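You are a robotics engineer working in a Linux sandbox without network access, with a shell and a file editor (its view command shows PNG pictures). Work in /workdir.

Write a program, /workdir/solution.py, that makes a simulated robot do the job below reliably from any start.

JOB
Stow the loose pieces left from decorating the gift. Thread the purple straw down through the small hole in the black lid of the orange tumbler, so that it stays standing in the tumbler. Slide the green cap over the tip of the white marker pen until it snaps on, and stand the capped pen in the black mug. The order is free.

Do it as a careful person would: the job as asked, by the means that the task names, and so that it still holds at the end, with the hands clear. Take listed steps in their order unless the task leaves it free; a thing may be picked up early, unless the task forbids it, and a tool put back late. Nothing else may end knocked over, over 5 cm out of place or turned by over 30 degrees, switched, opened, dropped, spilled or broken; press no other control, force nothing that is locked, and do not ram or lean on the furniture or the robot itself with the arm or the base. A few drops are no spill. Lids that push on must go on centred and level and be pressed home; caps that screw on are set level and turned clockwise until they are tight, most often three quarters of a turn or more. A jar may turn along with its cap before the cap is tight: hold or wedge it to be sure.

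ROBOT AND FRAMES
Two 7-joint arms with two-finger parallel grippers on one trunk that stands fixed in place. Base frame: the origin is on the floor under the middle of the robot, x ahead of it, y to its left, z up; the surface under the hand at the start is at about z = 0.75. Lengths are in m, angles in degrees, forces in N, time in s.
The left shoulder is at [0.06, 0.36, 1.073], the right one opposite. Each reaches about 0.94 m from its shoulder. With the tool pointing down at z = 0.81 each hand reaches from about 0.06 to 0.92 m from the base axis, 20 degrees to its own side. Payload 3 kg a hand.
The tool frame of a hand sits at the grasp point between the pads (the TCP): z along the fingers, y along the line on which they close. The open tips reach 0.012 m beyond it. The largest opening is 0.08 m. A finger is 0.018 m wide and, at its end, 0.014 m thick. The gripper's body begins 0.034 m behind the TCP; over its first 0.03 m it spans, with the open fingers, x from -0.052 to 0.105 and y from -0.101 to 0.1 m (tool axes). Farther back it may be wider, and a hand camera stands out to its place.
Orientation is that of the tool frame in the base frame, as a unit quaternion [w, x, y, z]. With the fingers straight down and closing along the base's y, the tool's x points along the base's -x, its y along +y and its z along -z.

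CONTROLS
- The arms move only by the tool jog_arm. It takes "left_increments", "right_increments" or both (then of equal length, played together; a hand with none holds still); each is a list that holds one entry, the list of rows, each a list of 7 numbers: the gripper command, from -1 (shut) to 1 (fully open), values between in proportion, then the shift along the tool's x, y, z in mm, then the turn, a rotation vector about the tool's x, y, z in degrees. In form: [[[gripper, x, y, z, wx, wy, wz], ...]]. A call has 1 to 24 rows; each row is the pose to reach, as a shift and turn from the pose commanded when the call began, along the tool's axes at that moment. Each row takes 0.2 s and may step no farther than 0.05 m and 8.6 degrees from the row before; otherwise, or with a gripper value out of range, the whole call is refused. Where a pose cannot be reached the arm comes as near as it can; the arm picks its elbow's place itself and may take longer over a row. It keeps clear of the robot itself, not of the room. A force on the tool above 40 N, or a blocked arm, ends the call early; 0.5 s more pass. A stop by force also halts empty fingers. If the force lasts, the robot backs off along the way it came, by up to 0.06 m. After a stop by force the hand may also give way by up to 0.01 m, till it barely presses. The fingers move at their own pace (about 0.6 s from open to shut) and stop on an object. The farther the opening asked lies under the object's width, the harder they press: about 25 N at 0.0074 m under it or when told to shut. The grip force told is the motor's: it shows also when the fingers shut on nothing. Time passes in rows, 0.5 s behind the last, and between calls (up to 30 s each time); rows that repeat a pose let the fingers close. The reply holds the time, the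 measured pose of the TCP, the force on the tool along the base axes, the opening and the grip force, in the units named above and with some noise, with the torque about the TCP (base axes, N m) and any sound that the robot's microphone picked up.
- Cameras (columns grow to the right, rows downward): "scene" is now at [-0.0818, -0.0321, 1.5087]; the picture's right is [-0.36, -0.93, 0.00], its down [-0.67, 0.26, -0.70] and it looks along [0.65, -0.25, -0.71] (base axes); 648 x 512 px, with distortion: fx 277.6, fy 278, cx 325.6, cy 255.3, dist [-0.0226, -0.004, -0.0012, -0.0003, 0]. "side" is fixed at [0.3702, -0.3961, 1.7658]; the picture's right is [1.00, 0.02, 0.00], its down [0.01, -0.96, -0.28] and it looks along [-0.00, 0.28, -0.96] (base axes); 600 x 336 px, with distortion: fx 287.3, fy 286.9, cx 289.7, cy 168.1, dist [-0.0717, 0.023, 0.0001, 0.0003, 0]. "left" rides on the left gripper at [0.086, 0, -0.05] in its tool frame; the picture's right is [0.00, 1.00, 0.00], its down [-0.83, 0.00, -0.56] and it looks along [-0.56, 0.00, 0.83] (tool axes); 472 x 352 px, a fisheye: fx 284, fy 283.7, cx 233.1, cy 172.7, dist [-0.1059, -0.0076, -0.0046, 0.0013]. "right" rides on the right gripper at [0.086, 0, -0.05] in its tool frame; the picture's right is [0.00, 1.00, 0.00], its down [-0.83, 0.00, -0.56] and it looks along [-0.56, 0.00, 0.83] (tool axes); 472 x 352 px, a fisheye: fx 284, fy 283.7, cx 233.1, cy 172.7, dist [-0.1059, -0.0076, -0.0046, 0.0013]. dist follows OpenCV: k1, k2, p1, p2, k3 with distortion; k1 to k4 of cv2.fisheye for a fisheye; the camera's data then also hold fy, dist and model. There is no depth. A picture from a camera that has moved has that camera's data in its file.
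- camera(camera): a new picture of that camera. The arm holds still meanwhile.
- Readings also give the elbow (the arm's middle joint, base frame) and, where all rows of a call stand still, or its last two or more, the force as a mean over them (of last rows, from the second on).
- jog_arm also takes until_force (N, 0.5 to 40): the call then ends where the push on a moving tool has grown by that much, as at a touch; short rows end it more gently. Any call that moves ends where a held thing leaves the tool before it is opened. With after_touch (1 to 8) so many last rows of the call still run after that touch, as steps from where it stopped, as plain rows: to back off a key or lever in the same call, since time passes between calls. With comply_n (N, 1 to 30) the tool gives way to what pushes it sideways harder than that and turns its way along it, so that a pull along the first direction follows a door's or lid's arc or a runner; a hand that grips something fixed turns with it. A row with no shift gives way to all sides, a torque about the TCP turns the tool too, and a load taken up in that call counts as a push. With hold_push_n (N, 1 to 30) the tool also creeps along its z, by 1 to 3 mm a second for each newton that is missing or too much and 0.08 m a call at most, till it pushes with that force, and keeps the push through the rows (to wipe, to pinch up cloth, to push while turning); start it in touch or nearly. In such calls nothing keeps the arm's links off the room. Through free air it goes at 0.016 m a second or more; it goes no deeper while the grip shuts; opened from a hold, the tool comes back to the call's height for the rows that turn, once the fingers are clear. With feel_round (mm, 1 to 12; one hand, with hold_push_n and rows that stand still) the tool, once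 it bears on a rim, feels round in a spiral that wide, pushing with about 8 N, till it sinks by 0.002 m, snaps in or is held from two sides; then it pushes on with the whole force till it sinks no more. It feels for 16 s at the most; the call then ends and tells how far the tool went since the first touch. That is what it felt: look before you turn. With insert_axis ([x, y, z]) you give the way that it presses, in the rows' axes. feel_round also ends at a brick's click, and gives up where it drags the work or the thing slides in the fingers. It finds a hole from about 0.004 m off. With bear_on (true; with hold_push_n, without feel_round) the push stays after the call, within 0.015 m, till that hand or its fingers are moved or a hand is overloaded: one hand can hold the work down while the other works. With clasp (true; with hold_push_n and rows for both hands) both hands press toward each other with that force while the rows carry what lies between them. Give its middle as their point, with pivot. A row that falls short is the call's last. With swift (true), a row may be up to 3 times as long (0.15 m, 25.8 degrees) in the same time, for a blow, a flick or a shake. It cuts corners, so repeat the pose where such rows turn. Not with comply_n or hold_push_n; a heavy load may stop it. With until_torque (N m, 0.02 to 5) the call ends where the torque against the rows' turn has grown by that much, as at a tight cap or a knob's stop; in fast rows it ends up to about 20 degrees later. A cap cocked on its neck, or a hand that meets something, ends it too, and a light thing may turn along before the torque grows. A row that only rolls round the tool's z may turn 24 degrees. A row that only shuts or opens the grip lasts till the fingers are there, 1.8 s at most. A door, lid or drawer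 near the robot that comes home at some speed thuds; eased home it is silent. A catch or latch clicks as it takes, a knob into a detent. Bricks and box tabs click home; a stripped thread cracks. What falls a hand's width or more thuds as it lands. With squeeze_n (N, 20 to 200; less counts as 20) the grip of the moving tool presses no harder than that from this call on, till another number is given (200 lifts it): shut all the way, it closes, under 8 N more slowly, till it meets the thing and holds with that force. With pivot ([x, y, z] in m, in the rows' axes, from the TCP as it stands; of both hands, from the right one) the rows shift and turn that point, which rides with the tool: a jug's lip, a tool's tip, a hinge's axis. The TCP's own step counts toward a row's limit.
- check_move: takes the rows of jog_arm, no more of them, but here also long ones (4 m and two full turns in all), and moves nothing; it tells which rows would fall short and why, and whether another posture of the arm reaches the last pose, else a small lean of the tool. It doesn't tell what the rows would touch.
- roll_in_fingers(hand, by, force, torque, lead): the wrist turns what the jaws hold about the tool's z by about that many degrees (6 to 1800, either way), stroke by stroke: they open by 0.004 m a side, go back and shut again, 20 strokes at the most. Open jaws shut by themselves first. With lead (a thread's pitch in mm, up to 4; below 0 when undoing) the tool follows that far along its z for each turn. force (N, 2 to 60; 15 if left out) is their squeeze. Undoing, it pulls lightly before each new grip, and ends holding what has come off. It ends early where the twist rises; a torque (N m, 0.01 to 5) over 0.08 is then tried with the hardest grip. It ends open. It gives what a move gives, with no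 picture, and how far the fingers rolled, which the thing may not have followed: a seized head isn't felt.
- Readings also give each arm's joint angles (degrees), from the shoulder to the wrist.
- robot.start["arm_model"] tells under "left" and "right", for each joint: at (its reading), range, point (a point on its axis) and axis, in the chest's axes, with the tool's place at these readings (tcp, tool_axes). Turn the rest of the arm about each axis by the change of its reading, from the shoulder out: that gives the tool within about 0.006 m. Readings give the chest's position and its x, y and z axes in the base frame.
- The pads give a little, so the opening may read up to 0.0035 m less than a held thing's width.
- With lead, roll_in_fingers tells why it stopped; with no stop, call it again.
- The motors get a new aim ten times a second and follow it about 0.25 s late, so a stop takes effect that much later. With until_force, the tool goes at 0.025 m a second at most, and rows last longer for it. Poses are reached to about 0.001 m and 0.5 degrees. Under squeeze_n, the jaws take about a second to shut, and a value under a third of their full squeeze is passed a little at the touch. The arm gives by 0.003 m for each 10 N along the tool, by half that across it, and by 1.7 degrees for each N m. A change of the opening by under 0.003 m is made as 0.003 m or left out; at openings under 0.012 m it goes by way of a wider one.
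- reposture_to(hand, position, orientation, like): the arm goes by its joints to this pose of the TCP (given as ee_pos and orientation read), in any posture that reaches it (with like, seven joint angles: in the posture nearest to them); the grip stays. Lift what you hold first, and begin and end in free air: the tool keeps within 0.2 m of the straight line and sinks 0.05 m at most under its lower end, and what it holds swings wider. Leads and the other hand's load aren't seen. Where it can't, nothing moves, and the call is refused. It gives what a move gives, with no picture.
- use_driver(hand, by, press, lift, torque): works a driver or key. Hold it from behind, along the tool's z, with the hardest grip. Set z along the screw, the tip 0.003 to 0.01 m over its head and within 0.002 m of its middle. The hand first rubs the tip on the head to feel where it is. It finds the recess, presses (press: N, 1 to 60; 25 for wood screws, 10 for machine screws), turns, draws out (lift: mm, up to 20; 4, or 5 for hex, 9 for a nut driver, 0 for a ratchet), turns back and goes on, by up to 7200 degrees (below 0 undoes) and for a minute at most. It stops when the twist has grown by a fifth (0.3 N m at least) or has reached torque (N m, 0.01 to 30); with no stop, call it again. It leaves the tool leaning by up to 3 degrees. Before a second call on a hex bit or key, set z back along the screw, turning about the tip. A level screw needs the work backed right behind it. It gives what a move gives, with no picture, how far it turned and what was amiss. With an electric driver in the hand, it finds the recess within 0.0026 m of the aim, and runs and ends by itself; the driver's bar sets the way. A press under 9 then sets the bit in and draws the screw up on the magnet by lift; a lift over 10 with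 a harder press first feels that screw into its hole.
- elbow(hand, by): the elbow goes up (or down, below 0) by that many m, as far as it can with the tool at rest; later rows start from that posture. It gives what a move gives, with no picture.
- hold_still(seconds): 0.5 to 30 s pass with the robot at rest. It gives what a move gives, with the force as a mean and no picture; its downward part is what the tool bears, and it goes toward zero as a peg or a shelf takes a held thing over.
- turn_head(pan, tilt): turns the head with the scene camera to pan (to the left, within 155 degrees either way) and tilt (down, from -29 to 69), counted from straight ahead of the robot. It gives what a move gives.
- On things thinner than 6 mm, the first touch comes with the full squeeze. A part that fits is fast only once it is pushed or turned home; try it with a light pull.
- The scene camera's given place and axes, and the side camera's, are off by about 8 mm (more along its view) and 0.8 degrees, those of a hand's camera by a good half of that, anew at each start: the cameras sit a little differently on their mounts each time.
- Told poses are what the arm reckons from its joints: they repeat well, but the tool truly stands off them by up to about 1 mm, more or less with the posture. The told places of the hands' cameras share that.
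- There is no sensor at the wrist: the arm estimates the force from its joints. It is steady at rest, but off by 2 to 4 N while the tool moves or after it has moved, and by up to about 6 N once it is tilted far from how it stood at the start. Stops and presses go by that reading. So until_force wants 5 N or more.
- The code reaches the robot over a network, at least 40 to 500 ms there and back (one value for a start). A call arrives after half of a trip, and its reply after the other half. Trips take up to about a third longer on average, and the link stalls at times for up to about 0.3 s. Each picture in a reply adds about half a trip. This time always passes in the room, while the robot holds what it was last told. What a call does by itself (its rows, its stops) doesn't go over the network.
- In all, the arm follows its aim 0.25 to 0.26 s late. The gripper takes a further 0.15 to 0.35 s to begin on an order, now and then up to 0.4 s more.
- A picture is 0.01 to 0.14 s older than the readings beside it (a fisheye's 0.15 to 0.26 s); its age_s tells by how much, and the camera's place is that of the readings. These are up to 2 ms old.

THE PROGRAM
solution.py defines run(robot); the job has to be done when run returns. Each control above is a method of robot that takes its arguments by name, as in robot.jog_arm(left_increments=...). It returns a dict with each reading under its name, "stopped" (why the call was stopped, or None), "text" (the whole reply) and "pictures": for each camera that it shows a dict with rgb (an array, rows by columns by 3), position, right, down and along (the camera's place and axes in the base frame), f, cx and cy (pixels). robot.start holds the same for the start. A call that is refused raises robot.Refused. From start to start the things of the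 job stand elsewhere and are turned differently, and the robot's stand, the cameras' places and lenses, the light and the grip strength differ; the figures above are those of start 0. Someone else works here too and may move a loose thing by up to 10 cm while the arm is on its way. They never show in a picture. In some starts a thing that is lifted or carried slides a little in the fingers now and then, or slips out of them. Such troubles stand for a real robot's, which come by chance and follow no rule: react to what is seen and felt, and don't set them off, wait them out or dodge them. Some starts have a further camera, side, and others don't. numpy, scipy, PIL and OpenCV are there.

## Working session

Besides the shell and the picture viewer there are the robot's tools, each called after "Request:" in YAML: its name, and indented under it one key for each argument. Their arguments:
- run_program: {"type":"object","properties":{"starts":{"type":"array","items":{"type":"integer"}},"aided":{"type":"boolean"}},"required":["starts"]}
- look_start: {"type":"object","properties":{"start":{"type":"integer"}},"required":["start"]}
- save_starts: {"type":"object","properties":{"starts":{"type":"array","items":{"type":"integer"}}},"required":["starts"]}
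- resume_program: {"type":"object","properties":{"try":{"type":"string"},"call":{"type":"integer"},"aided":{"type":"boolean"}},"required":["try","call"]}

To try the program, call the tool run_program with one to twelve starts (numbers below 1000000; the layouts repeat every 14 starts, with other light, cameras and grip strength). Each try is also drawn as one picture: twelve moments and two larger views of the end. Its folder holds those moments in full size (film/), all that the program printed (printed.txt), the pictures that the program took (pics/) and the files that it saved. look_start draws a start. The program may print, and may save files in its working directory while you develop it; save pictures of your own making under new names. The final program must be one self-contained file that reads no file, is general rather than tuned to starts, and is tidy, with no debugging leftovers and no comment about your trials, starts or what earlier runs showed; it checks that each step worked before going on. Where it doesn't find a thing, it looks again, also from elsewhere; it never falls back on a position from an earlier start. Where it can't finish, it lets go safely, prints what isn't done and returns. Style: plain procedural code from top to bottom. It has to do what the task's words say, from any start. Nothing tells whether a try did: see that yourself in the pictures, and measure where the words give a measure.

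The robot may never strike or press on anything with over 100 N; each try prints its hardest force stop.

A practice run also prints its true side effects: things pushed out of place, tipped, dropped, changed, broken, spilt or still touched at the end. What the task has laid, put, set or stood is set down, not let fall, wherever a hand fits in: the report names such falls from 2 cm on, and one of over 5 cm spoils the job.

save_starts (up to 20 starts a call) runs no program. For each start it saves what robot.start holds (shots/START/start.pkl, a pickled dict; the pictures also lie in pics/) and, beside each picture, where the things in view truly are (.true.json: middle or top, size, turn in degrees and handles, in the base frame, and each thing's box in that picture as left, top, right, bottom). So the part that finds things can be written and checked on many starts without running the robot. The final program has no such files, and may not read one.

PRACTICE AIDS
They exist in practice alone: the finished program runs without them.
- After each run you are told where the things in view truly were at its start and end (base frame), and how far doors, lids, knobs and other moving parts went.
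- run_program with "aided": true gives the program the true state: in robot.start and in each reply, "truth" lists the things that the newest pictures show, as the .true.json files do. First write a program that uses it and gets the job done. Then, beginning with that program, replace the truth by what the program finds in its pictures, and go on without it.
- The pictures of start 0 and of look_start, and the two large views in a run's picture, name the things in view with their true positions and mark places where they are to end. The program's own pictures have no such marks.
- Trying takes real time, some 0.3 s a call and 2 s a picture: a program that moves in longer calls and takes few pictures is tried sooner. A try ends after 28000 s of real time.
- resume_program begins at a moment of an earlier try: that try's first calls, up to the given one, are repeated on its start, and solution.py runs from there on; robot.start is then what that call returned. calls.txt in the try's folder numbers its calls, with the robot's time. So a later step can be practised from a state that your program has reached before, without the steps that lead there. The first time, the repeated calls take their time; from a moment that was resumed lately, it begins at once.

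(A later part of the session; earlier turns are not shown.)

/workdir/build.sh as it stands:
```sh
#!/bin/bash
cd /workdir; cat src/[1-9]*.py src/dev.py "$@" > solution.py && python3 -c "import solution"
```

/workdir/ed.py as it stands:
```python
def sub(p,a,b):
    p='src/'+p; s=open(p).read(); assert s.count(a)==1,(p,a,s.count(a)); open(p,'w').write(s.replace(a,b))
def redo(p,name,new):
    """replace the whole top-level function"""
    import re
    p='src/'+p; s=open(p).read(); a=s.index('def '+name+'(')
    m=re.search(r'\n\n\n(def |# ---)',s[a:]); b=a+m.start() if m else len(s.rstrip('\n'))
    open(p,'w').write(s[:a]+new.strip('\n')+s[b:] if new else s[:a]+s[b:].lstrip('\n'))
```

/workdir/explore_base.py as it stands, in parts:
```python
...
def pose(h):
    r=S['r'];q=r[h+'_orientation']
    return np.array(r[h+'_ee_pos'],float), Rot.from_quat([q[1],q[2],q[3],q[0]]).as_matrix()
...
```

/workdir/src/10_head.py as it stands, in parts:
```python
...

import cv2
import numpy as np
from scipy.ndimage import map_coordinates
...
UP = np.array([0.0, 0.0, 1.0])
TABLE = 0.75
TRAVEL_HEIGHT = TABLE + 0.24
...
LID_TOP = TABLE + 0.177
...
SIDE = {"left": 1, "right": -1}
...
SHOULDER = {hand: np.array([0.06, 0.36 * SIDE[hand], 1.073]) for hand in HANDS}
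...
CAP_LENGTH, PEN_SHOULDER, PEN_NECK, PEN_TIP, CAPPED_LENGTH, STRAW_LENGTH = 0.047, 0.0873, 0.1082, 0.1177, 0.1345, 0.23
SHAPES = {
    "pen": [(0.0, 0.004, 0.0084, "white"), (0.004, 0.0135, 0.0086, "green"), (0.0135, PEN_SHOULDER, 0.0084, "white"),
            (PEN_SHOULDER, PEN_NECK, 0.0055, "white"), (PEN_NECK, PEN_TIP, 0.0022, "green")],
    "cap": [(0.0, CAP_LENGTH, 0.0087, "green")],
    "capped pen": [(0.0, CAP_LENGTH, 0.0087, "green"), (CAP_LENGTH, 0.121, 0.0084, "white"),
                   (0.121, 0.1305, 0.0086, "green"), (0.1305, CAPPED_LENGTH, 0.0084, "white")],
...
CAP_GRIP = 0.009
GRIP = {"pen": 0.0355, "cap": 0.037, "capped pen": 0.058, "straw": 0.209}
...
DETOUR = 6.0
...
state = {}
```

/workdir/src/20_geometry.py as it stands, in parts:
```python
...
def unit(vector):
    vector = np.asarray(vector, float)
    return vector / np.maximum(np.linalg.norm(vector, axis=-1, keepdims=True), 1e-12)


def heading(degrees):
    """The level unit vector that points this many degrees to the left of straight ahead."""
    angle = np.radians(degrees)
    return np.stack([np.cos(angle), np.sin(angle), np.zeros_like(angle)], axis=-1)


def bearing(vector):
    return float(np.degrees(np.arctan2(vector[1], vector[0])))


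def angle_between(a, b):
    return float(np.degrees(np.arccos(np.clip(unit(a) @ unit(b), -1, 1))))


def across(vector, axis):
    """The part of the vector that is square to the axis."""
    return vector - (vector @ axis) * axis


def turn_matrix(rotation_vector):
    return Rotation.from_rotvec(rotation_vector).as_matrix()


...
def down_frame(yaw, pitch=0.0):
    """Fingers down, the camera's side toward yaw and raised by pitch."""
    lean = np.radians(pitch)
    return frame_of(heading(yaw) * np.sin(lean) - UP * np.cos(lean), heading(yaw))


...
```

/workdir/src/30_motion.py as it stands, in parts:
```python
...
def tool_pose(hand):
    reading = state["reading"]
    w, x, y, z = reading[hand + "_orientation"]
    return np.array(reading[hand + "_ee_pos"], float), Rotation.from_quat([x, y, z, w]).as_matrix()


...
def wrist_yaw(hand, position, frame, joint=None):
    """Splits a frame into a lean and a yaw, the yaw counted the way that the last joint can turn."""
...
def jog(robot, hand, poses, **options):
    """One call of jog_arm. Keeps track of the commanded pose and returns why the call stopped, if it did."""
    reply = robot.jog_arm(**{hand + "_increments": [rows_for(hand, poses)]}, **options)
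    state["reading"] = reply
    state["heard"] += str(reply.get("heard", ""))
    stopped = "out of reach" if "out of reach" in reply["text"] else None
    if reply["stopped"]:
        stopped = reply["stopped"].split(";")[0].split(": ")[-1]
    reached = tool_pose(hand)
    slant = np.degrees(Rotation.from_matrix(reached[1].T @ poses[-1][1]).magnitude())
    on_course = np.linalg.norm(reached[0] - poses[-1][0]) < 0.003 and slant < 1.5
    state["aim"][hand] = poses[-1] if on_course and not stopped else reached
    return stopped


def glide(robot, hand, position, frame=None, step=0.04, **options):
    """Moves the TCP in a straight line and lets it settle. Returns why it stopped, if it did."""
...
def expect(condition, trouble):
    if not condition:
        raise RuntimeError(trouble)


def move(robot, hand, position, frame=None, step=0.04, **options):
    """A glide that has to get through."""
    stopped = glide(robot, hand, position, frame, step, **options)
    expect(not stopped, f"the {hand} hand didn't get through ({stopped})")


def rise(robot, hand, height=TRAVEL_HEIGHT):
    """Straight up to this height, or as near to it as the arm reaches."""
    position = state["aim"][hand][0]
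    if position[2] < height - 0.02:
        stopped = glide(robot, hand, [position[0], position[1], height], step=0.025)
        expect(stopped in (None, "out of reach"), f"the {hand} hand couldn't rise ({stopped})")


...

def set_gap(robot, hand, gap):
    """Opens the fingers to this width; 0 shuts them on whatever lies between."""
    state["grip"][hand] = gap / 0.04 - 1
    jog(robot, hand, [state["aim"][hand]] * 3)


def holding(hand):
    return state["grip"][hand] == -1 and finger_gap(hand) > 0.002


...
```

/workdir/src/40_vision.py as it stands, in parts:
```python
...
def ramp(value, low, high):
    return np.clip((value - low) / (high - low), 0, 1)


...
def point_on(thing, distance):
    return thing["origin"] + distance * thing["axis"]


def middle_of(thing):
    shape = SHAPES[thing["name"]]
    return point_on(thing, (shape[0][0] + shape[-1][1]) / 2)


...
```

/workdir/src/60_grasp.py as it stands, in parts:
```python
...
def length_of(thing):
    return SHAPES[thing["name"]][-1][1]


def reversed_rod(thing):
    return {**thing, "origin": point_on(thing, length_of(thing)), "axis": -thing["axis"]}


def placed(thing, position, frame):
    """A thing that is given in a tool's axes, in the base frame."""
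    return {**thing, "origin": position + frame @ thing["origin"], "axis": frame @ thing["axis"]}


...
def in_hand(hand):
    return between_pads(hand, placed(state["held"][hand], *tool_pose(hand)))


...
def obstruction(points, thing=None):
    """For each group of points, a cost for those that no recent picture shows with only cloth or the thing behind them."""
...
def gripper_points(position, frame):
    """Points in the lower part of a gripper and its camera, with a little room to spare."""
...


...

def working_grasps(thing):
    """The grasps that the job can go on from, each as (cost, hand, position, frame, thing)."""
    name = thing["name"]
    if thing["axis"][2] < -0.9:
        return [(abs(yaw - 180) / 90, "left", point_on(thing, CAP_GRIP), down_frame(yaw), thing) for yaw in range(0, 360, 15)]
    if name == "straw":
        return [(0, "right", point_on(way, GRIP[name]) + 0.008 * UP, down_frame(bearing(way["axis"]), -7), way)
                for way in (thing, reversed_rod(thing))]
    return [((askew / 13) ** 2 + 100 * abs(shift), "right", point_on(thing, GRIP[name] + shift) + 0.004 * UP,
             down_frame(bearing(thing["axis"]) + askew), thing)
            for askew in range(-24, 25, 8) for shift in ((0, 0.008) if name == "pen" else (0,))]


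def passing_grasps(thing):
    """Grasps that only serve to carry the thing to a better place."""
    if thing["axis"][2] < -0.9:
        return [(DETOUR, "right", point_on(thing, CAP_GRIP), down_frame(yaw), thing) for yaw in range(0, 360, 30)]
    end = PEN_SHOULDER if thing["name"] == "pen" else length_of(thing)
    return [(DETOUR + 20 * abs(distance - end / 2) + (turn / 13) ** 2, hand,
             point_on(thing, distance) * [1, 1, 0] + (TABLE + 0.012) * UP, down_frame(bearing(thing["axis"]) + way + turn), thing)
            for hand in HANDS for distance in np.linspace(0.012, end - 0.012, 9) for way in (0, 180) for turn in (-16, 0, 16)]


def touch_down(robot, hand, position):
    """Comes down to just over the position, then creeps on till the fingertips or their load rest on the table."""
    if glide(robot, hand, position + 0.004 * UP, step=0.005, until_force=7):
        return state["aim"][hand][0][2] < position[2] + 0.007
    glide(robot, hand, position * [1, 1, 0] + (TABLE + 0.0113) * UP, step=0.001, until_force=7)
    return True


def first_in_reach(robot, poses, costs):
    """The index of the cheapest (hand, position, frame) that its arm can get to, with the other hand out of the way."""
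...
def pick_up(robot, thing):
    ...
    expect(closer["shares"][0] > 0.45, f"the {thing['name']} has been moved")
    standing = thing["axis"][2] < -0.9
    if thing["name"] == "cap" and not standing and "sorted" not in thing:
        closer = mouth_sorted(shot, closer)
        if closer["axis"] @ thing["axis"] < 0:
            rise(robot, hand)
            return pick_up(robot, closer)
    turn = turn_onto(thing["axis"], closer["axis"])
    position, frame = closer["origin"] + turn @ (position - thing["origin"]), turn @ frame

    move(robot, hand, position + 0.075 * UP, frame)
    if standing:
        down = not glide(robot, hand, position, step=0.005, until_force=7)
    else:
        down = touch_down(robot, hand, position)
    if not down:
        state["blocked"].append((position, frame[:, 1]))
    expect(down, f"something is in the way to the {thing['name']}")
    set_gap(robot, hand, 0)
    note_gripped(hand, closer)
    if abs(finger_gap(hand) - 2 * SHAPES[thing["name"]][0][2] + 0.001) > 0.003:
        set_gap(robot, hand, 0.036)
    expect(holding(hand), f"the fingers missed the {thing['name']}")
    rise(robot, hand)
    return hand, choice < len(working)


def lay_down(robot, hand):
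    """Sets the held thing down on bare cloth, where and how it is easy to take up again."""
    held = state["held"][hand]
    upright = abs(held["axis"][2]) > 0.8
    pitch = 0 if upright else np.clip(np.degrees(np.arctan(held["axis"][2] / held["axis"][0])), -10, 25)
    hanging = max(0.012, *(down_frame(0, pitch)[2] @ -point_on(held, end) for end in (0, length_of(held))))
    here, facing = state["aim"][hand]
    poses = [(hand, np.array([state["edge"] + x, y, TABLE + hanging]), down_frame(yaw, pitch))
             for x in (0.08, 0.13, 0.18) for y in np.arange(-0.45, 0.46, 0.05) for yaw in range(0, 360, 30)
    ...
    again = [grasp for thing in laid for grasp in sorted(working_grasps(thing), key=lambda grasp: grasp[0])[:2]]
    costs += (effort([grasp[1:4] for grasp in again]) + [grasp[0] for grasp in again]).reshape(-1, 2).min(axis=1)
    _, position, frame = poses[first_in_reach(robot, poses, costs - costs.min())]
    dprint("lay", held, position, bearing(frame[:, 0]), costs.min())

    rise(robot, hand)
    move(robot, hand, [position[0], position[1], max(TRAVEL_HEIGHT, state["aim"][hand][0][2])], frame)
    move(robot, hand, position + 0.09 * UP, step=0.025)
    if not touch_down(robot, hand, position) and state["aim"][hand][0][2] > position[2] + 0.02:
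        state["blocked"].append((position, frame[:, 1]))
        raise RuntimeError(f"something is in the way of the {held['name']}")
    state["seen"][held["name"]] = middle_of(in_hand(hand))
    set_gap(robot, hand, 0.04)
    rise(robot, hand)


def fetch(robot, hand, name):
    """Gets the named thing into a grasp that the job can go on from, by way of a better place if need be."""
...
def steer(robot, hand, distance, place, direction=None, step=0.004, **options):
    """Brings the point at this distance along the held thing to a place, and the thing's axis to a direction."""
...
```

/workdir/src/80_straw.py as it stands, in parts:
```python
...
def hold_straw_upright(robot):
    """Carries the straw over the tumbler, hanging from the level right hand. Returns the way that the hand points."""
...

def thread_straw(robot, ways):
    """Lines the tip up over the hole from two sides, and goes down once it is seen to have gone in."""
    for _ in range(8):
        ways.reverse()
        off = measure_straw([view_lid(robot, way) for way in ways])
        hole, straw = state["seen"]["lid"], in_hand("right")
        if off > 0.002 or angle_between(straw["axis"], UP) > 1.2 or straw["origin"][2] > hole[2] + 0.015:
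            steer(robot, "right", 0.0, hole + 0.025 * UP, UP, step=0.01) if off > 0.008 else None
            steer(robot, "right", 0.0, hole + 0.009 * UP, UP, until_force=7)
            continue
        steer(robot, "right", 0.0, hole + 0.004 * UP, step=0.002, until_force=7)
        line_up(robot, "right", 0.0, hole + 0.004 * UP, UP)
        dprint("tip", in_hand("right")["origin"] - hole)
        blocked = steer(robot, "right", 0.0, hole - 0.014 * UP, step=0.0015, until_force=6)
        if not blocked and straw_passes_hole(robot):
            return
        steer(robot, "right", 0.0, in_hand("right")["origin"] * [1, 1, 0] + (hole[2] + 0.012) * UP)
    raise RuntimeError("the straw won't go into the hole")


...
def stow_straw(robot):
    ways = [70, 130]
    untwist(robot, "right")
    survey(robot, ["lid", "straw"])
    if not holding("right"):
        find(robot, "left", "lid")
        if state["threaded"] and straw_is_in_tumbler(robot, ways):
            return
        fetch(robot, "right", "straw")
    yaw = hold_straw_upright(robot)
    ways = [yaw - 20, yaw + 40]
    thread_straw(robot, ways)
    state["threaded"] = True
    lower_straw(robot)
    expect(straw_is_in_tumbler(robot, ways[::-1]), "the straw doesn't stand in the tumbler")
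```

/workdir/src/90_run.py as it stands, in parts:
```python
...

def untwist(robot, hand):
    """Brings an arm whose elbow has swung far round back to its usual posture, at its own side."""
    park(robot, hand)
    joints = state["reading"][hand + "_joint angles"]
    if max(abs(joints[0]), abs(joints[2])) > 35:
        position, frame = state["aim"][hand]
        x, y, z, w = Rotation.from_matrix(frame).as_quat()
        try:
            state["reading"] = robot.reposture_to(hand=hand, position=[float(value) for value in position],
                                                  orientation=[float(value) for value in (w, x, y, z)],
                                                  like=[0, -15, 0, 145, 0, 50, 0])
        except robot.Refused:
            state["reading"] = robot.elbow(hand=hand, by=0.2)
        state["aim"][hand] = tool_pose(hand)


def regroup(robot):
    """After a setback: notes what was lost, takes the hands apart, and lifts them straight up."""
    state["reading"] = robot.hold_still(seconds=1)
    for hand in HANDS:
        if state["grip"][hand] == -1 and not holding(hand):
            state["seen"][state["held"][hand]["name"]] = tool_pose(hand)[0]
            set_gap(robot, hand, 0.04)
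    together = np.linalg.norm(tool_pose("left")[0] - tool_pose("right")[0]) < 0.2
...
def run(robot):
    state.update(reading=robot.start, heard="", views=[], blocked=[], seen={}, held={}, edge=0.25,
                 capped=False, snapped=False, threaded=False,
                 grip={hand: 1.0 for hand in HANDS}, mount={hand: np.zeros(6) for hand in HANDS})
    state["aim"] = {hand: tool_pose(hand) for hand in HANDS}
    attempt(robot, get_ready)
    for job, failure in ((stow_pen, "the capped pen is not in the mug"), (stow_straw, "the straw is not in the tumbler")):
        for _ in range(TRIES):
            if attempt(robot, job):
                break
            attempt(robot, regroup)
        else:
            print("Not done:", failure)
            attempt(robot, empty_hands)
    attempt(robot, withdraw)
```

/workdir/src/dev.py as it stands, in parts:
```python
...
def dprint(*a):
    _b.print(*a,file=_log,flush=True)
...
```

```bash
cd /workdir && cat > /tmp/e1.py <<'E'
import sys; sys.path.insert(0,'/workdir')
from ed import *
redo('30_motion.py','set_gap','''
def set_gap(robot, hand, gap):
    """Opens the fingers to this width; 0 shuts them on whatever lies between."""
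    state["grip"][hand] = gap / 0.04 - 1
    if jog(robot, hand, [state["aim"][hand]] * 3):
        jog(robot, hand, [state["aim"][hand]] * 3)
''')
redo('30_motion.py','park','''
def untwist(robot, hand):
    """Brings an arm whose elbow has swung far round back to its usual posture, if a way there can be found."""
    joints = state["reading"][hand + "_joint angles"]
    if max(abs(joints[0]), abs(joints[2])) > 45:
        position, frame = state["aim"][hand]
        x, y, z, w = Rotation.from_matrix(frame).as_quat().tolist()
        with suppress(robot.Refused):
            state["reading"] = robot.reposture_to(hand=hand, position=position.tolist(), orientation=[w, x, y, z],
                                                  like=[0, -15, 0, 145, 0, 50, 0])
            state["aim"][hand] = tool_pose(hand)


def park(robot, hand, clear_of=0.0):
    """Takes the hand to its own side, well over the table and well away from the work at this y."""
    y = SIDE[hand] * max(0.42, SIDE[hand] * clear_of + 0.3)
    long_load = holding(hand) and state["held"][hand]["name"] in ("straw", "capped pen")
    place = np.array([np.clip(state["edge"] + 0.17, 0.41, 0.5), y, TRAVEL_HEIGHT + 0.07 * long_load])
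    if np.linalg.norm(state["aim"][hand][0] - place) > 0.03:
        rise(robot, hand)
        move(robot, hand, place, down_frame(180))
    untwist(robot, hand)
''')
sub('10_head.py','import cv2\n','from contextlib import suppress\n\nimport cv2\n')
redo('90_run.py','untwist','')
sub('90_run.py','        untwist(robot, hand)\n','        park(robot, hand)\n')
sub('80_straw.py','    untwist(robot, "right")\n','')
sub('30_motion.py','''    stopped = "out of reach" if "out of reach" in reply["text"] else None
''','''    stopped = next((trouble for trouble in ("out of reach", "leant on something") if trouble in reply["text"]), None)
''')
sub('30_motion.py','''        expect(stopped in (None, "out of reach"), f"the {hand} hand couldn't rise ({stopped})")''',
'''        expect(not stopped or state["aim"][hand][0][2] > min(height - 0.02, TRAVEL_HEIGHT - 0.02),
               f"the {hand} hand couldn't rise ({stopped})")''')

# grasps
sub('60_grasp.py','''def working_grasps(thing):''','''def skimming(point, frame):
    """The TCP's position over this point at which the fingertips just clear the table."""
    return point * [1, 1, 0] + (TABLE + 0.0011 + np.abs(frame[2]) @ [0.009, 0, 0.012]) * UP


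def working_grasps(thing):''')
redo('60_grasp.py','working_grasps','''
def working_grasps(thing):
    """The grasps that the job can go on from, each as (cost, hand, position, frame, thing)."""
    name = thing["name"]
    if thing["axis"][2] < -0.9:
        return [(abs(yaw - 180) / 90, "left", point_on(thing, CAP_GRIP), down_frame(yaw), thing) for yaw in range(0, 360, 15)]
    if name == "straw":
        options = [(0, way, 0, down_frame(bearing(way["axis"]), -7)) for way in (thing, reversed_rod(thing))]
    else:
        options = [((askew / 13) ** 2 + 100 * shift, thing, shift, down_frame(bearing(thing["axis"]) + askew))
                   for askew in range(-24, 25, 8) for shift in ((0, 0.008) if name == "pen" else (0,))]
    return [(cost, "right", skimming(point_on(way, GRIP[name] + shift), frame), frame, way) for cost, way, shift, frame in options]
''')
redo('60_grasp.py','passing_grasps','''
def passing_grasps(thing):
    """Grasps that only serve to carry the thing to a better place. Some lean, to get in beside what stands near."""
    if thing["axis"][2] < -0.9:
        return [(DETOUR + pitch / 10, hand, point_on(thing, CAP_GRIP), down_frame(yaw, pitch), thing)
                for hand in HANDS for yaw in range(0, 360, 20) for pitch in (0, 35)]
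    end = PEN_SHOULDER if thing["name"] == "pen" else length_of(thing)
    frames = [((turn / 13) ** 2 + pitch / 10, down_frame(bearing(thing["axis"]) + way + turn, pitch))
              for way in (0, 180) for turn in (-32, -16, 0, 16, 32) for pitch in ((0,) if thing["name"] == "straw" else (0, 32))]
    return [(DETOUR + cost + 20 * abs(distance - end / 2), hand, skimming(point_on(thing, distance), frame), frame, thing)
            for hand in HANDS for distance in np.linspace(0.01, end - 0.01, 7) for cost, frame in frames]
''')
redo('60_grasp.py','touch_down','''
def come_down(robot, hand, position):
    """Comes down slowly till it is there or touches something. Returns how far above the position it ended."""
    glide(robot, hand, position, step=0.005, until_force=7)
    return tool_pose(hand)[0][2] - position[2]
''')
sub('60_grasp.py','''    if standing:
        down = not glide(robot, hand, position, step=0.005, until_force=7)
    else:
        down = touch_down(robot, hand, position)
    if not down:
        state["blocked"].append((position, frame[:, 1]))
    expect(down, f"something is in the way to the {thing['name']}")
''','''    if come_down(robot, hand, position) > 0.003:
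        state["blocked"].append((position, frame))
        raise RuntimeError(f"something is in the way to the {thing['name']}")
''')
sub('60_grasp.py','''    position, frame = closer["origin"] + turn @ (position - thing["origin"]), turn @ frame
''','''    turn = turn_matrix(Rotation.from_matrix(turn).as_rotvec() * UP)
    position = (closer["origin"] + turn @ (position - thing["origin"])) * [1, 1, 0] + position[2] * UP
    frame = turn @ frame
''')
sub('60_grasp.py','''    if not touch_down(robot, hand, position) and state["aim"][hand][0][2] > position[2] + 0.02:
        state["blocked"].append((position, frame[:, 1]))''','''    if come_down(robot, hand, position - 0.0005 * UP) > 0.015:
        state["blocked"].append((position, frame))''')
sub('60_grasp.py','''    set_gap(robot, hand, 0.04)
    rise(robot, hand)


def fetch''','''    set_gap(robot, hand, 0.04)
    park(robot, hand)


def fetch''')
E
python3 /tmp/e1.py; grep -n "def effort" -A16 src/60_grasp.py >/dev/null; echo ok
```

```text
ok
```

```bash
cd /workdir && cat > /tmp/e2.py <<'E'
import sys; sys.path.insert(0,'/workdir')
from ed import *
redo('60_grasp.py','effort','''
def strain(hand, position, frame):
    """0 for a pose that suits the arm, more toward the ends of its reach and of the last joint's turn."""
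    arm = position - 0.21 * frame[:, 2] - SHOULDER[hand]
    reach = np.hypot(arm[0], arm[1])
    joint = SIDE[hand] * (wrist_yaw(hand, position, frame)[1] - 180 - bearing(arm))
    overturn = max(joint - 119, -209 - joint)
    return (30 * (ramp(reach, 0.315, 0.295) + ramp(reach, 0.76, 0.8) + ramp(overturn, 37, 47))
            + ramp(reach, 0.37, 0.31) + 2 * ramp(reach, 0.7, 0.78) + ramp(overturn, -20, 30))


def crowding(hand, position, frame):
    """A cost for a pose in which the wrist comes down on the tumbler, or in which the hand has met something before."""
    cost = sum(10 for there, axes in state["blocked"]
               if np.linalg.norm(position - there) < 0.02 and np.abs(np.sum(frame * axes, axis=0)).min() > 0.975)
    flange = position - 0.21 * frame[:, 2]
    if "lid" in state["seen"] and flange[2] < LID_TOP + 0.06:
        wrist = flange + 0.088 * unit(across(SHOULDER[hand] - flange, frame[:, 2]))
        gaps = np.linalg.norm((np.array([(position + flange) / 2, flange, wrist]) - state["seen"]["lid"])[:, :2], axis=1)
        cost += 40 * ramp(np.min(gaps - [0.1, 0.1, 0.14]), 0.01, -0.02)
    return cost


def effort(poses, thing=None):
    """For each (hand, position, frame): 0 if it is easy, more where the arm strains or something is in the way."""
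    bodies = np.array([gripper_points(*pose[1:]) for pose in poses])
    return obstruction(bodies, thing) + [strain(*pose) + crowding(*pose) for pose in poses]
''')
redo('60_grasp.py','lay_down','''
def resting_pose(held):
    """The pitch and the height of the TCP at which a held thing lies or stands on the table."""
    pitch = np.clip((np.degrees(np.arctan2(held["axis"][2], held["axis"][0])) + 32) % 90 - 32, -10, 36)
    frame = down_frame(0, pitch)
    belly = SHAPES[held["name"]][0][2] * np.linalg.norm(across(held["axis"], frame[2]))
    hanging = belly - min(frame[2] @ point_on(held, end) for end in (0, length_of(held)))
    return pitch, max(TABLE + hanging, skimming(UP, frame)[2])


def lay_down(robot, hand):
    """Sets the held thing down on bare cloth, where and how it is easy to take up again."""
    held = state["held"][hand]
    pitch, height = resting_pose(held)
    here, facing = state["aim"][hand]
    poses = [(hand, np.array([state["edge"] + x, y, height]), down_frame(yaw, pitch))
             for x in (0.08, 0.13, 0.18) for y in np.arange(-0.45, 0.46, 0.05) for yaw in range(0, 360, 30)
             if abs(y - np.clip(here[1], -0.3, 0.3)) < 0.3]
    places = np.array([position for _, position, _ in poses])
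    laid = [placed(held, *pose[1:]) for pose in poses]
    lines = np.array([point_on(thing, np.linspace(-0.04, length_of(held) + 0.04, 20)[:, None]) for thing in laid])
    lines = lines * [1, 1, 0] + (TABLE + 0.012) * UP
    costs = effort(poses) + [angle_between(frame[:, 0], facing[:, 0]) / 180 for _, _, frame in poses]
    costs += 5 * np.linalg.norm((places - here)[:, :2], axis=1)
    costs += 8 * ramp(np.linalg.norm((places - state["seen"].get("lid", -UP))[:, :2], axis=1), 0.27, 0.2)
    costs += 30 * ramp(lines[..., 0].min(axis=1) - state["edge"], 0.06, 0.0)
    costs += 2 * obstruction(np.hstack([lines + 0.02 * heading(way) for way in (0, 90, 180, 270)]))
    again = [grasp for thing in laid for grasp in sorted(working_grasps(thing), key=lambda grasp: grasp[0])[:2]]
    costs += (effort([grasp[1:4] for grasp in again]) + [grasp[0] for grasp in again]).reshape(-1, 2).min(axis=1)
    _, position, frame = poses[first_in_reach(robot, poses, costs - costs.min())]
    dprint("lay", held, position, bearing(frame[:, 0]), costs.min())

    rise(robot, hand)
    move(robot, hand, [position[0], position[1], max(TRAVEL_HEIGHT, state["aim"][hand][0][2])], frame)
    move(robot, hand, position + 0.09 * UP, step=0.025)
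    if come_down(robot, hand, position) > 0.015 and holding(hand):
        state["blocked"].append((position, frame))
        raise RuntimeError(f"something is in the way of the {held['name']}")
    state["seen"][held["name"]] = middle_of(in_hand(hand))
    set_gap(robot, hand, 0.04)
    park(robot, hand)
''')
sub('80_straw.py','''    thread_straw(robot, ways)
    state["threaded"] = True
''','''    thread_straw(robot, ways)
''')
sub('80_straw.py','''    yaw = hold_straw_upright(robot)
''','''    state["lifted straw"] = True
    yaw = hold_straw_upright(robot)
''')
sub('80_straw.py','state["threaded"] and','state["lifted straw"] and')
s=open('src/80_straw.py').read().replace('state["lifted straw"]','state["carried"]'); open('src/80_straw.py','w').write(s)
sub('90_run.py','threaded=False','carried=False')
sub('80_straw.py','''            steer(robot, "right", 0.0, hole + 0.025 * UP, UP, step=0.01) if off > 0.008 else None
''','''            if off > 0.008:
                steer(robot, "right", 0.0, hole + 0.025 * UP, UP, step=0.01)
''')
E
python3 /tmp/e2.py; ./build.sh && grep -n "standing" src/60_grasp.py
```

```text
165:    standing = thing["axis"][2] < -0.9
166:    if thing["name"] == "cap" and not standing and "sorted" not in thing:
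```

Request:
run_program:
  starts: [30,31,33,36,37,38,39,40,41]
  aided: true

```text
start 30: the program ran to its end; ended at 309 s after 140 calls; force stops 0; side effects: none; picture: runs/015_start30/film.png
truly, at the start (base frame, m): straw middle [0.37, -0.263, 0.754], turned 73.0 degrees; straw hole top [0.45, 0.0, 0.754], turned -100.0 degrees; marker pen middle [0.399, 0.229, 0.758], turned 1.0 degrees; mug top [0.558, 0.226, 0.757], turned -160.0 degrees; pouch of peanut butter cups middle [0.655, -0.175, 0.847], turned -112.0 degrees; mug middle [0.541, 0.22, 0.797], turned -160.0 degrees; marker cap middle [0.417, 0.26, 0.773], turned -90.0 degrees; pouch of crispy chocolates middle [0.8, -0.265, 0.845], turned -102.0 degrees; wooden gift tag middle [0.59, 0.425, 0.752], turned -82.0 degrees; tumbler lid middle [0.45, 0.0, 0.92], turned -90.0 degrees; candy jar lid middle [0.8, -0.45, 0.862], turned -90.0 degrees; wooden gift tag middle [0.67, 0.45, 0.752], turned -140.0 degrees; black bath bomb box middle [0.748, 0.202, 0.804], turned -79.0 degrees; candy corn plush toy middle [0.753, 0.242, 0.894]; halloween tumbler middle [0.45, 0.0, 0.836], turned -90.0 degrees; candy jar middle [0.8, -0.45, 0.807], turned -90.0 degrees
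truly, at the end (base frame, m): straw middle [0.45, 0.0, 0.869], turned -64.0 degrees; straw hole top [0.45, 0.0, 0.754], turned -100.0 degrees; marker pen middle [0.558, 0.226, 0.816], turned -17.0 degrees; mug top [0.558, 0.226, 0.757], turned -160.0 degrees; marker cap middle [0.558, 0.226, 0.868], turned -45.0 degrees; wooden gift tag middle [0.59, 0.425, 0.752], turned -82.0 degrees; mug middle [0.541, 0.22, 0.797], turned -160.0 degrees; wooden gift tag middle [0.67, 0.45, 0.752], turned -140.0 degrees; wrapped peanut butter cup middle [0.664, -0.546, 0.762], turned 70.0 degrees; wrapped peanut butter cup middle [0.648, -0.587, 0.762], turned 110.0 degrees; candy bowl middle [0.68, -0.575, 0.781], turned -90.0 degrees; pouch of peanut butter cups middle [0.655, -0.175, 0.847], turned -112.0 degrees; wrapped peanut butter cup middle [0.683, -0.579, 0.762], turned -90.0 degrees; wrapped peanut butter cup middle [0.702, -0.55, 0.762], turned 30.0 degrees; candy jar lid middle [0.8, -0.45, 0.862], turned -90.0 degrees; wrapped peanut butter cup middle [0.691, -0.609, 0.762], turned -50.0 degrees
truly, parts that move: bath bomb box flap turns from 0 (shut) to 150 (open) degrees: 0 at the start, 0 to 0 on the way, 0 at the end

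start 31: the program ran to its end; ended at 200 s after 115 calls; force stops 0; side effects: none; picture: runs/015_start31/film.png
truly, at the start (base frame, m): straw middle [0.477, -0.378, 0.754], turned 135.0 degrees; straw hole top [0.45, -0.05, 0.754], turned -100.0 degrees; marker pen middle [0.399, 0.179, 0.758], turned 1.0 degrees; mug top [0.567, 0.256, 0.757], turned -179.0 degrees; pouch of peanut butter cups middle [0.655, -0.225, 0.847], turned -112.0 degrees; mug middle [0.549, 0.255, 0.797], turned -179.0 degrees; tumbler lid middle [0.45, -0.05, 0.92], turned -90.0 degrees; marker cap middle [0.417, 0.21, 0.773], turned -90.0 degrees; halloween tumbler middle [0.45, -0.05, 0.836], turned -90.0 degrees; candy corn plush toy middle [0.753, 0.192, 0.894]; black bath bomb box middle [0.748, 0.152, 0.804], turned -79.0 degrees; wooden gift tag middle [0.59, 0.375, 0.752], turned -82.0 degrees; pouch of crispy chocolates middle [0.8, -0.315, 0.845], turned -102.0 degrees; bath bomb box flap middle [0.773, 0.028, 0.803], turned to 0.0 degrees (shut 0.0, open 150.0); navy box lid middle [0.856, 0.166, 0.862], turned -78.0 degrees; wooden gift tag middle [0.67, 0.4, 0.752], turned -140.0 degrees
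truly, at the end (base frame, m): straw middle [0.449, -0.05, 0.869], turned -167.0 degrees; straw hole top [0.45, -0.05, 0.754], turned -100.0 degrees; marker pen middle [0.566, 0.255, 0.816], turned -120.0 degrees; mug top [0.567, 0.256, 0.757], turned -179.0 degrees; marker cap middle [0.566, 0.255, 0.868], turned -135.0 degrees; wooden gift tag middle [0.59, 0.375, 0.752], turned -82.0 degrees; mug middle [0.549, 0.255, 0.797], turned -179.0 degrees; pouch of peanut butter cups middle [0.655, -0.225, 0.847], turned -112.0 degrees; wooden gift tag middle [0.67, 0.4, 0.752], turned -140.0 degrees; wrapped peanut butter cup middle [0.664, -0.596, 0.762], turned 70.0 degrees; wrapped peanut butter cup middle [0.648, -0.637, 0.762], turned 110.0 degrees; tumbler lid middle [0.45, -0.05, 0.92], turned -90.0 degrees; candy bowl middle [0.68, -0.625, 0.781], turned -90.0 degrees; candy jar lid middle [0.8, -0.5, 0.862], turned -90.0 degrees; wrapped peanut butter cup middle [0.702, -0.6, 0.762], turned 30.0 degrees; wrapped peanut butter cup middle [0.683, -0.629, 0.762], turned -90.0 degrees
truly, parts that move: bath bomb box flap turns from 0 (shut) to 150 (open) degrees: 0 at the start, 0 to 0 on the way, 0 at the end

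start 33: the program ran to its end; ended at 350 s after 193 calls; force stops 0; side effects: none; picture: runs/015_start33/film.png
truly, at the start (base frame, m): straw middle [0.354, -0.248, 0.754], turned -107.0 degrees; straw hole top [0.45, -0.05, 0.754], turned -100.0 degrees; marker pen middle [0.399, 0.179, 0.758], turned 1.0 degrees; mug top [0.535, 0.243, 0.757], turned 70.0 degrees; pouch of peanut butter cups middle [0.655, -0.225, 0.847], turned -112.0 degrees; tumbler lid middle [0.45, -0.05, 0.92], turned -90.0 degrees; mug middle [0.541, 0.26, 0.797], turned 70.0 degrees; candy corn plush toy middle [0.753, 0.192, 0.894]; halloween tumbler middle [0.45, -0.05, 0.836], turned -90.0 degrees; wooden gift tag middle [0.59, 0.375, 0.752], turned -82.0 degrees; wooden gift tag middle [0.67, 0.4, 0.752], turned -140.0 degrees; pouch of crispy chocolates middle [0.8, -0.315, 0.845], turned -102.0 degrees; black bath bomb box middle [0.748, 0.152, 0.804], turned -79.0 degrees; marker cap middle [0.417, 0.21, 0.773], turned -90.0 degrees; navy box lid middle [0.856, 0.166, 0.862], turned -78.0 degrees; bath bomb box flap middle [0.773, 0.028, 0.803], turned to 0.0 degrees (shut 0.0, open 150.0)
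truly, at the end (base frame, m): straw middle [0.449, -0.05, 0.869], turned -157.0 degrees; straw hole top [0.45, -0.05, 0.754], turned -100.0 degrees; marker pen middle [0.534, 0.244, 0.816], turned -48.0 degrees; mug top [0.535, 0.243, 0.757], turned 70.0 degrees; marker cap middle [0.534, 0.244, 0.868], turned 61.0 degrees; mug middle [0.541, 0.26, 0.797], turned 70.0 degrees; wooden gift tag middle [0.59, 0.375, 0.752], turned -82.0 degrees; wooden gift tag middle [0.67, 0.4, 0.752], turned -140.0 degrees; pouch of peanut butter cups middle [0.655, -0.225, 0.847], turned -112.0 degrees; wrapped peanut butter cup middle [0.664, -0.596, 0.762], turned 70.0 degrees; wrapped peanut butter cup middle [0.648, -0.637, 0.762], turned 110.0 degrees; candy bowl middle [0.68, -0.625, 0.781], turned -90.0 degrees; tumbler lid middle [0.45, -0.05, 0.92], turned -90.0 degrees; candy jar lid middle [0.8, -0.5, 0.862], turned -90.0 degrees; wrapped peanut butter cup middle [0.702, -0.6, 0.762], turned 30.0 degrees; wrapped peanut butter cup middle [0.683, -0.629, 0.762], turned -90.0 degrees
truly, parts that move: bath bomb box flap turns from 0 (shut) to 150 (open) degrees: 0 at the start, 0 to 0 on the way, 0 at the end
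Setback: the left hand couldn't rise (the held thing left the tool)

start 36: the program ran to its end; ended at 217 s after 120 calls; force stops 0; side effects: none; picture: runs/015_start36/film.png
truly, at the start (base frame, m): straw middle [0.404, -0.322, 0.754], turned -62.0 degrees; straw hole top [0.45, 0.0, 0.754], turned -100.0 degrees; marker pen middle [0.399, 0.229, 0.758], turned 1.0 degrees; mug top [0.543, 0.294, 0.757], turned 28.0 degrees; pouch of peanut butter cups middle [0.655, -0.175, 0.847], turned -112.0 degrees; tumbler lid middle [0.45, 0.0, 0.92], turned -90.0 degrees; pouch of crispy chocolates middle [0.8, -0.265, 0.845], turned -102.0 degrees; halloween tumbler middle [0.45, 0.0, 0.836], turned -90.0 degrees; marker cap middle [0.417, 0.26, 0.773], turned -90.0 degrees; mug middle [0.559, 0.302, 0.797], turned 28.0 degrees; candy jar lid middle [0.8, -0.45, 0.862], turned -90.0 degrees; candy corn plush toy middle [0.753, 0.242, 0.894]; bath bomb box flap middle [0.773, 0.078, 0.803], turned to 0.0 degrees (shut 0.0, open 150.0); wooden gift tag middle [0.59, 0.425, 0.752], turned -82.0 degrees; candy jar middle [0.8, -0.45, 0.807], turned -90.0 degrees; black bath bomb box middle [0.748, 0.202, 0.804], turned -79.0 degrees
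truly, at the end (base frame, m): straw middle [0.449, -0.001, 0.869], turned -92.0 degrees; straw hole top [0.45, 0.0, 0.754], turned -100.0 degrees; marker pen middle [0.544, 0.294, 0.816], turned -52.0 degrees; marker cap middle [0.544, 0.294, 0.868], turned -88.0 degrees; mug middle [0.559, 0.302, 0.797], turned 28.0 degrees; wooden gift tag middle [0.59, 0.425, 0.752], turned -82.0 degrees; wooden gift tag middle [0.67, 0.45, 0.752], turned -140.0 degrees; wrapped peanut butter cup middle [0.664, -0.546, 0.762], turned 70.0 degrees; wrapped peanut butter cup middle [0.648, -0.587, 0.762], turned 110.0 degrees; candy bowl middle [0.68, -0.575, 0.781], turned -90.0 degrees; pouch of peanut butter cups middle [0.655, -0.175, 0.847], turned -112.0 degrees; wrapped peanut butter cup middle [0.683, -0.579, 0.762], turned -90.0 degrees; wrapped peanut butter cup middle [0.702, -0.55, 0.762], turned 30.0 degrees; candy jar lid middle [0.8, -0.45, 0.862], turned -90.0 degrees; wrapped peanut butter cup middle [0.691, -0.609, 0.762], turned -50.0 degrees; wrapped peanut butter cup middle [0.714, -0.585, 0.762], turned -10.0 degrees
truly, parts that move: bath bomb box flap turns from 0 (shut) to 150 (open) degrees: 0 at the start, 0 to 0 on the way, 0 at the end

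start 37: the program ran to its end; ended at 212 s after 115 calls; force stops 0; side effects: none; picture: runs/015_start37/film.png
truly, at the start (base frame, m): straw middle [0.383, -0.418, 0.754], turned 141.0 degrees; straw hole top [0.45, 0.0, 0.754], turned -100.0 degrees; marker pen middle [0.399, 0.229, 0.758], turned 1.0 degrees; mug top [0.538, 0.177, 0.757], turned -65.0 degrees; candy corn plush toy middle [0.753, 0.242, 0.894]; black bath bomb box middle [0.748, 0.202, 0.804], turned -79.0 degrees; navy box lid middle [0.856, 0.216, 0.862], turned -78.0 degrees; pouch of peanut butter cups middle [0.655, -0.175, 0.847], turned -112.0 degrees; mug middle [0.546, 0.161, 0.797], turned -65.0 degrees; tumbler lid middle [0.45, 0.0, 0.92], turned -90.0 degrees; bath bomb box flap middle [0.773, 0.078, 0.803], turned to 0.0 degrees (shut 0.0, open 150.0); navy gift box middle [0.856, 0.216, 0.816], turned -78.0 degrees; halloween tumbler middle [0.45, 0.0, 0.836], turned -90.0 degrees; marker cap middle [0.417, 0.26, 0.773], turned -90.0 degrees; wooden gift tag middle [0.59, 0.425, 0.752], turned -82.0 degrees; pouch of crispy chocolates middle [0.8, -0.265, 0.845], turned -102.0 degrees
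truly, at the end (base frame, m): straw middle [0.45, 0.0, 0.869], turned 154.0 degrees; straw hole top [0.45, 0.0, 0.754], turned -100.0 degrees; marker pen middle [0.538, 0.178, 0.816], turned -82.0 degrees; mug top [0.538, 0.177, 0.757], turned -65.0 degrees; wooden gift tag middle [0.59, 0.425, 0.752], turned -82.0 degrees; marker cap middle [0.538, 0.178, 0.868], turned -73.0 degrees; wooden gift tag middle [0.67, 0.45, 0.752], turned -140.0 degrees; mug middle [0.546, 0.161, 0.797], turned -65.0 degrees; wrapped peanut butter cup middle [0.664, -0.546, 0.762], turned 70.0 degrees; wrapped peanut butter cup middle [0.648, -0.587, 0.762], turned 110.0 degrees; candy bowl middle [0.68, -0.575, 0.781], turned -90.0 degrees; pouch of peanut butter cups middle [0.655, -0.175, 0.847], turned -112.0 degrees; wrapped peanut butter cup middle [0.683, -0.579, 0.762], turned -90.0 degrees; wrapped peanut butter cup middle [0.702, -0.55, 0.762], turned 30.0 degrees; candy jar lid middle [0.8, -0.45, 0.862], turned -90.0 degrees; wrapped peanut butter cup middle [0.691, -0.609, 0.762], turned -50.0 degrees
truly, parts that move: bath bomb box flap turns from 0 (shut) to 150 (open) degrees: 0 at the start, 0 to 0 on the way, 0 at the end

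start 38: the program ran to its end; ended at 300 s after 140 calls; force stops 0; side effects: none; picture: runs/015_start38/film.png
truly, at the start (base frame, m): straw middle [0.503, -0.404, 0.754], turned -30.0 degrees; straw hole top [0.5, -0.05, 0.754], turned -100.0 degrees; marker pen middle [0.449, 0.179, 0.758], turned 1.0 degrees; mug top [0.577, 0.178, 0.757], turned -19.0 degrees; mug middle [0.594, 0.172, 0.797], turned -19.0 degrees; marker cap middle [0.467, 0.21, 0.773], turned -90.0 degrees; tumbler lid middle [0.5, -0.05, 0.92], turned -90.0 degrees; halloween tumbler middle [0.5, -0.05, 0.836], turned -90.0 degrees; pouch of peanut butter cups middle [0.705, -0.225, 0.847], turned -112.0 degrees; black bath bomb box middle [0.798, 0.152, 0.804], turned -79.0 degrees; wooden gift tag middle [0.64, 0.375, 0.752], turned -82.0 degrees; candy corn plush toy middle [0.803, 0.192, 0.894]; wooden gift tag middle [0.72, 0.4, 0.752], turned -140.0 degrees; bath bomb box flap middle [0.823, 0.028, 0.803], turned to 0.0 degrees (shut 0.0, open 150.0); navy box lid middle [0.906, 0.166, 0.862], turned -78.0 degrees; pouch of crispy chocolates middle [0.85, -0.315, 0.845], turned -102.0 degrees
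truly, at the end (base frame, m): straw middle [0.501, -0.05, 0.869], turned -121.0 degrees; straw hole top [0.5, -0.05, 0.754], turned -100.0 degrees; marker pen middle [0.579, 0.178, 0.816], turned -66.0 degrees; mug top [0.577, 0.178, 0.757], turned -19.0 degrees; wooden gift tag middle [0.64, 0.375, 0.752], turned -82.0 degrees; marker cap middle [0.579, 0.178, 0.868], turned -107.0 degrees; pouch of peanut butter cups middle [0.705, -0.225, 0.847], turned -112.0 degrees; wooden gift tag middle [0.72, 0.4, 0.752], turned -140.0 degrees; mug middle [0.594, 0.172, 0.797], turned -19.0 degrees; wrapped peanut butter cup middle [0.714, -0.596, 0.762], turned 70.0 degrees; wrapped peanut butter cup middle [0.698, -0.637, 0.762], turned 110.0 degrees; tumbler lid middle [0.5, -0.05, 0.92], turned -90.0 degrees; candy bowl middle [0.73, -0.625, 0.781], turned -90.0 degrees; candy jar lid middle [0.85, -0.5, 0.862], turned -90.0 degrees; wrapped peanut butter cup middle [0.752, -0.6, 0.762], turned 30.0 degrees; wrapped peanut butter cup middle [0.733, -0.629, 0.762], turned -90.0 degrees
truly, parts that move: bath bomb box flap turns from 0 (shut) to 150 (open) degrees: 0 at the start, 0 to 0 on the way, 0 at the end

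start 39: the program ran to its end; ended at 216 s after 120 calls; force stops 0; side effects: none; picture: runs/015_start39/film.png
truly, at the start (base frame, m): straw middle [0.421, -0.449, 0.754], turned -177.0 degrees; straw hole top [0.45, -0.05, 0.754], turned -100.0 degrees; marker pen middle [0.399, 0.179, 0.758], turned 1.0 degrees; mug top [0.542, 0.132, 0.757], turned -88.0 degrees; pouch of peanut butter cups middle [0.655, -0.225, 0.847], turned -112.0 degrees; candy corn plush toy middle [0.753, 0.192, 0.894]; black bath bomb box middle [0.748, 0.152, 0.804], turned -79.0 degrees; mug middle [0.543, 0.114, 0.797], turned -88.0 degrees; pouch of crispy chocolates middle [0.8, -0.315, 0.845], turned -102.0 degrees; navy box lid middle [0.856, 0.166, 0.862], turned -78.0 degrees; bath bomb box flap middle [0.773, 0.028, 0.803], turned to 0.0 degrees (shut 0.0, open 150.0); tumbler lid middle [0.45, -0.05, 0.92], turned -90.0 degrees; navy gift box middle [0.856, 0.166, 0.816], turned -78.0 degrees; candy jar lid middle [0.8, -0.5, 0.862], turned -90.0 degrees; marker cap middle [0.417, 0.21, 0.773], turned -90.0 degrees; halloween tumbler middle [0.45, -0.05, 0.836], turned -90.0 degrees
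truly, at the end (base frame, m): straw middle [0.449, -0.05, 0.869], turned 3.0 degrees; straw hole top [0.45, -0.05, 0.754], turned -100.0 degrees; marker pen middle [0.541, 0.133, 0.816], turned -20.0 degrees; mug top [0.542, 0.132, 0.757], turned -88.0 degrees; wooden gift tag middle [0.59, 0.375, 0.752], turned -82.0 degrees; pouch of peanut butter cups middle [0.655, -0.225, 0.847], turned -112.0 degrees; marker cap middle [0.541, 0.133, 0.868], turned -20.0 degrees; wooden gift tag middle [0.67, 0.4, 0.752], turned -140.0 degrees; wrapped peanut butter cup middle [0.664, -0.596, 0.762], turned 70.0 degrees; mug middle [0.543, 0.114, 0.797], turned -88.0 degrees; wrapped peanut butter cup middle [0.648, -0.637, 0.762], turned 110.0 degrees; tumbler lid middle [0.45, -0.05, 0.92], turned -90.0 degrees; candy bowl middle [0.68, -0.625, 0.781], turned -90.0 degrees; candy jar lid middle [0.8, -0.5, 0.862], turned -90.0 degrees; wrapped peanut butter cup middle [0.702, -0.6, 0.762], turned 30.0 degrees; wrapped peanut butter cup middle [0.683, -0.629, 0.762], turned -90.0 degrees
truly, parts that move: bath bomb box flap turns from 0 (shut) to 150 (open) degrees: 0 at the start, 0 to 0 on the way, 0 at the end

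start 40: the program ran to its end; ended at 237 s after 136 calls; force stops 0; side effects: none; picture: runs/015_start40/film.png
truly, at the start (base frame, m): straw middle [0.413, -0.474, 0.754], turned 89.0 degrees; straw hole top [0.45, -0.1, 0.754], turned -100.0 degrees; marker pen middle [0.399, 0.129, 0.758], turned 1.0 degrees; mug top [0.568, 0.169, 0.757], turned -76.0 degrees; candy corn plush toy middle [0.753, 0.142, 0.894]; mug middle [0.572, 0.152, 0.797], turned -76.0 degrees; black bath bomb box middle [0.748, 0.102, 0.804], turned -79.0 degrees; navy box lid middle [0.856, 0.116, 0.862], turned -78.0 degrees; pouch of peanut butter cups middle [0.655, -0.275, 0.847], turned -112.0 degrees; wooden gift tag middle [0.59, 0.325, 0.752], turned -82.0 degrees; wooden gift tag middle [0.67, 0.35, 0.752], turned -140.0 degrees; navy gift box middle [0.856, 0.116, 0.816], turned -78.0 degrees; tumbler lid middle [0.45, -0.1, 0.92], turned -90.0 degrees; marker cap middle [0.417, 0.16, 0.773], turned -90.0 degrees; bath bomb box flap middle [0.773, -0.022, 0.803], turned to 0.0 degrees (shut 0.0, open 150.0); pouch of crispy chocolates middle [0.8, -0.365, 0.845], turned -102.0 degrees
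truly, at the end (base frame, m): straw middle [0.45, -0.1, 0.869], turned 0.0 degrees; straw hole top [0.45, -0.1, 0.754], turned -100.0 degrees; marker pen middle [0.567, 0.169, 0.816], turned -74.0 degrees; mug top [0.568, 0.169, 0.757], turned -76.0 degrees; wooden gift tag middle [0.59, 0.325, 0.752], turned -82.0 degrees; pouch of peanut butter cups middle [0.655, -0.275, 0.847], turned -112.0 degrees; marker cap middle [0.567, 0.169, 0.868], turned -90.0 degrees; tumbler lid middle [0.45, -0.1, 0.92], turned -90.0 degrees; wooden gift tag middle [0.67, 0.35, 0.752], turned -140.0 degrees; mug middle [0.572, 0.152, 0.797], turned -76.0 degrees; halloween tumbler middle [0.45, -0.1, 0.836], turned -90.0 degrees; boo basket middle [0.715, 0.61, 0.846], turned -87.0 degrees; wrapped peanut butter cup middle [0.664, -0.646, 0.762], turned 70.0 degrees; pouch of crispy chocolates middle [0.8, -0.365, 0.845], turned -102.0 degrees; candy jar lid middle [0.8, -0.55, 0.862], turned -90.0 degrees; wrapped peanut butter cup middle [0.648, -0.687, 0.762], turned 110.0 degrees
truly, parts that move: bath bomb box flap turns from 0 (shut) to 150 (open) degrees: 0 at the start, 0 to 0 on the way, 0 at the end

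start 41: the program ran to its end; ended at 275 s after 135 calls; force stops 0; side effects: none; picture: runs/015_start41/film.png
truly, at the start (base frame, m): straw middle [0.428, -0.413, 0.754], turned 9.0 degrees; straw hole top [0.4, -0.05, 0.754], turned -100.0 degrees; marker pen middle [0.349, 0.179, 0.758], turned 1.0 degrees; mug top [0.506, 0.269, 0.757], turned -66.0 degrees; mug middle [0.513, 0.253, 0.797], turned -66.0 degrees; pouch of peanut butter cups middle [0.605, -0.225, 0.847], turned -112.0 degrees; candy corn plush toy middle [0.703, 0.192, 0.894]; tumbler lid middle [0.4, -0.05, 0.92], turned -90.0 degrees; marker cap middle [0.367, 0.21, 0.773], turned -90.0 degrees; black bath bomb box middle [0.698, 0.152, 0.804], turned -79.0 degrees; wooden gift tag middle [0.54, 0.375, 0.752], turned -82.0 degrees; halloween tumbler middle [0.4, -0.05, 0.836], turned -90.0 degrees; wooden gift tag middle [0.62, 0.4, 0.752], turned -140.0 degrees; pouch of crispy chocolates middle [0.75, -0.315, 0.845], turned -102.0 degrees; navy box lid middle [0.806, 0.166, 0.862], turned -78.0 degrees; bath bomb box flap middle [0.723, 0.028, 0.803], turned to 0.0 degrees (shut 0.0, open 150.0)
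truly, at the end (base frame, m): straw middle [0.4, -0.05, 0.869], turned 180.0 degrees; straw hole top [0.4, -0.05, 0.754], turned -100.0 degrees; marker pen middle [0.507, 0.269, 0.816], turned -76.0 degrees; marker cap middle [0.507, 0.269, 0.868], turned -147.0 degrees; mug middle [0.513, 0.253, 0.797], turned -65.0 degrees; wooden gift tag middle [0.54, 0.375, 0.752], turned -82.0 degrees; wooden gift tag middle [0.62, 0.4, 0.752], turned -140.0 degrees; pouch of peanut butter cups middle [0.605, -0.225, 0.847], turned -112.0 degrees; wrapped peanut butter cup middle [0.614, -0.596, 0.762], turned 70.0 degrees; wrapped peanut butter cup middle [0.598, -0.637, 0.762], turned 110.0 degrees; candy bowl middle [0.63, -0.625, 0.781], turned -90.0 degrees; candy jar lid middle [0.75, -0.5, 0.862], turned -90.0 degrees; tumbler lid middle [0.4, -0.05, 0.92], turned -90.0 degrees; wrapped peanut butter cup middle [0.653, -0.599, 0.762], turned 30.0 degrees; wrapped peanut butter cup middle [0.633, -0.629, 0.762], turned -90.0 degrees; pouch of crispy chocolates middle [0.75, -0.315, 0.845], turned -102.0 degrees
truly, parts that move: bath bomb box flap turns from 0 (shut) to 150 (open) degrees: 0 at the start, 0 to 0 on the way, 0 at the end
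```

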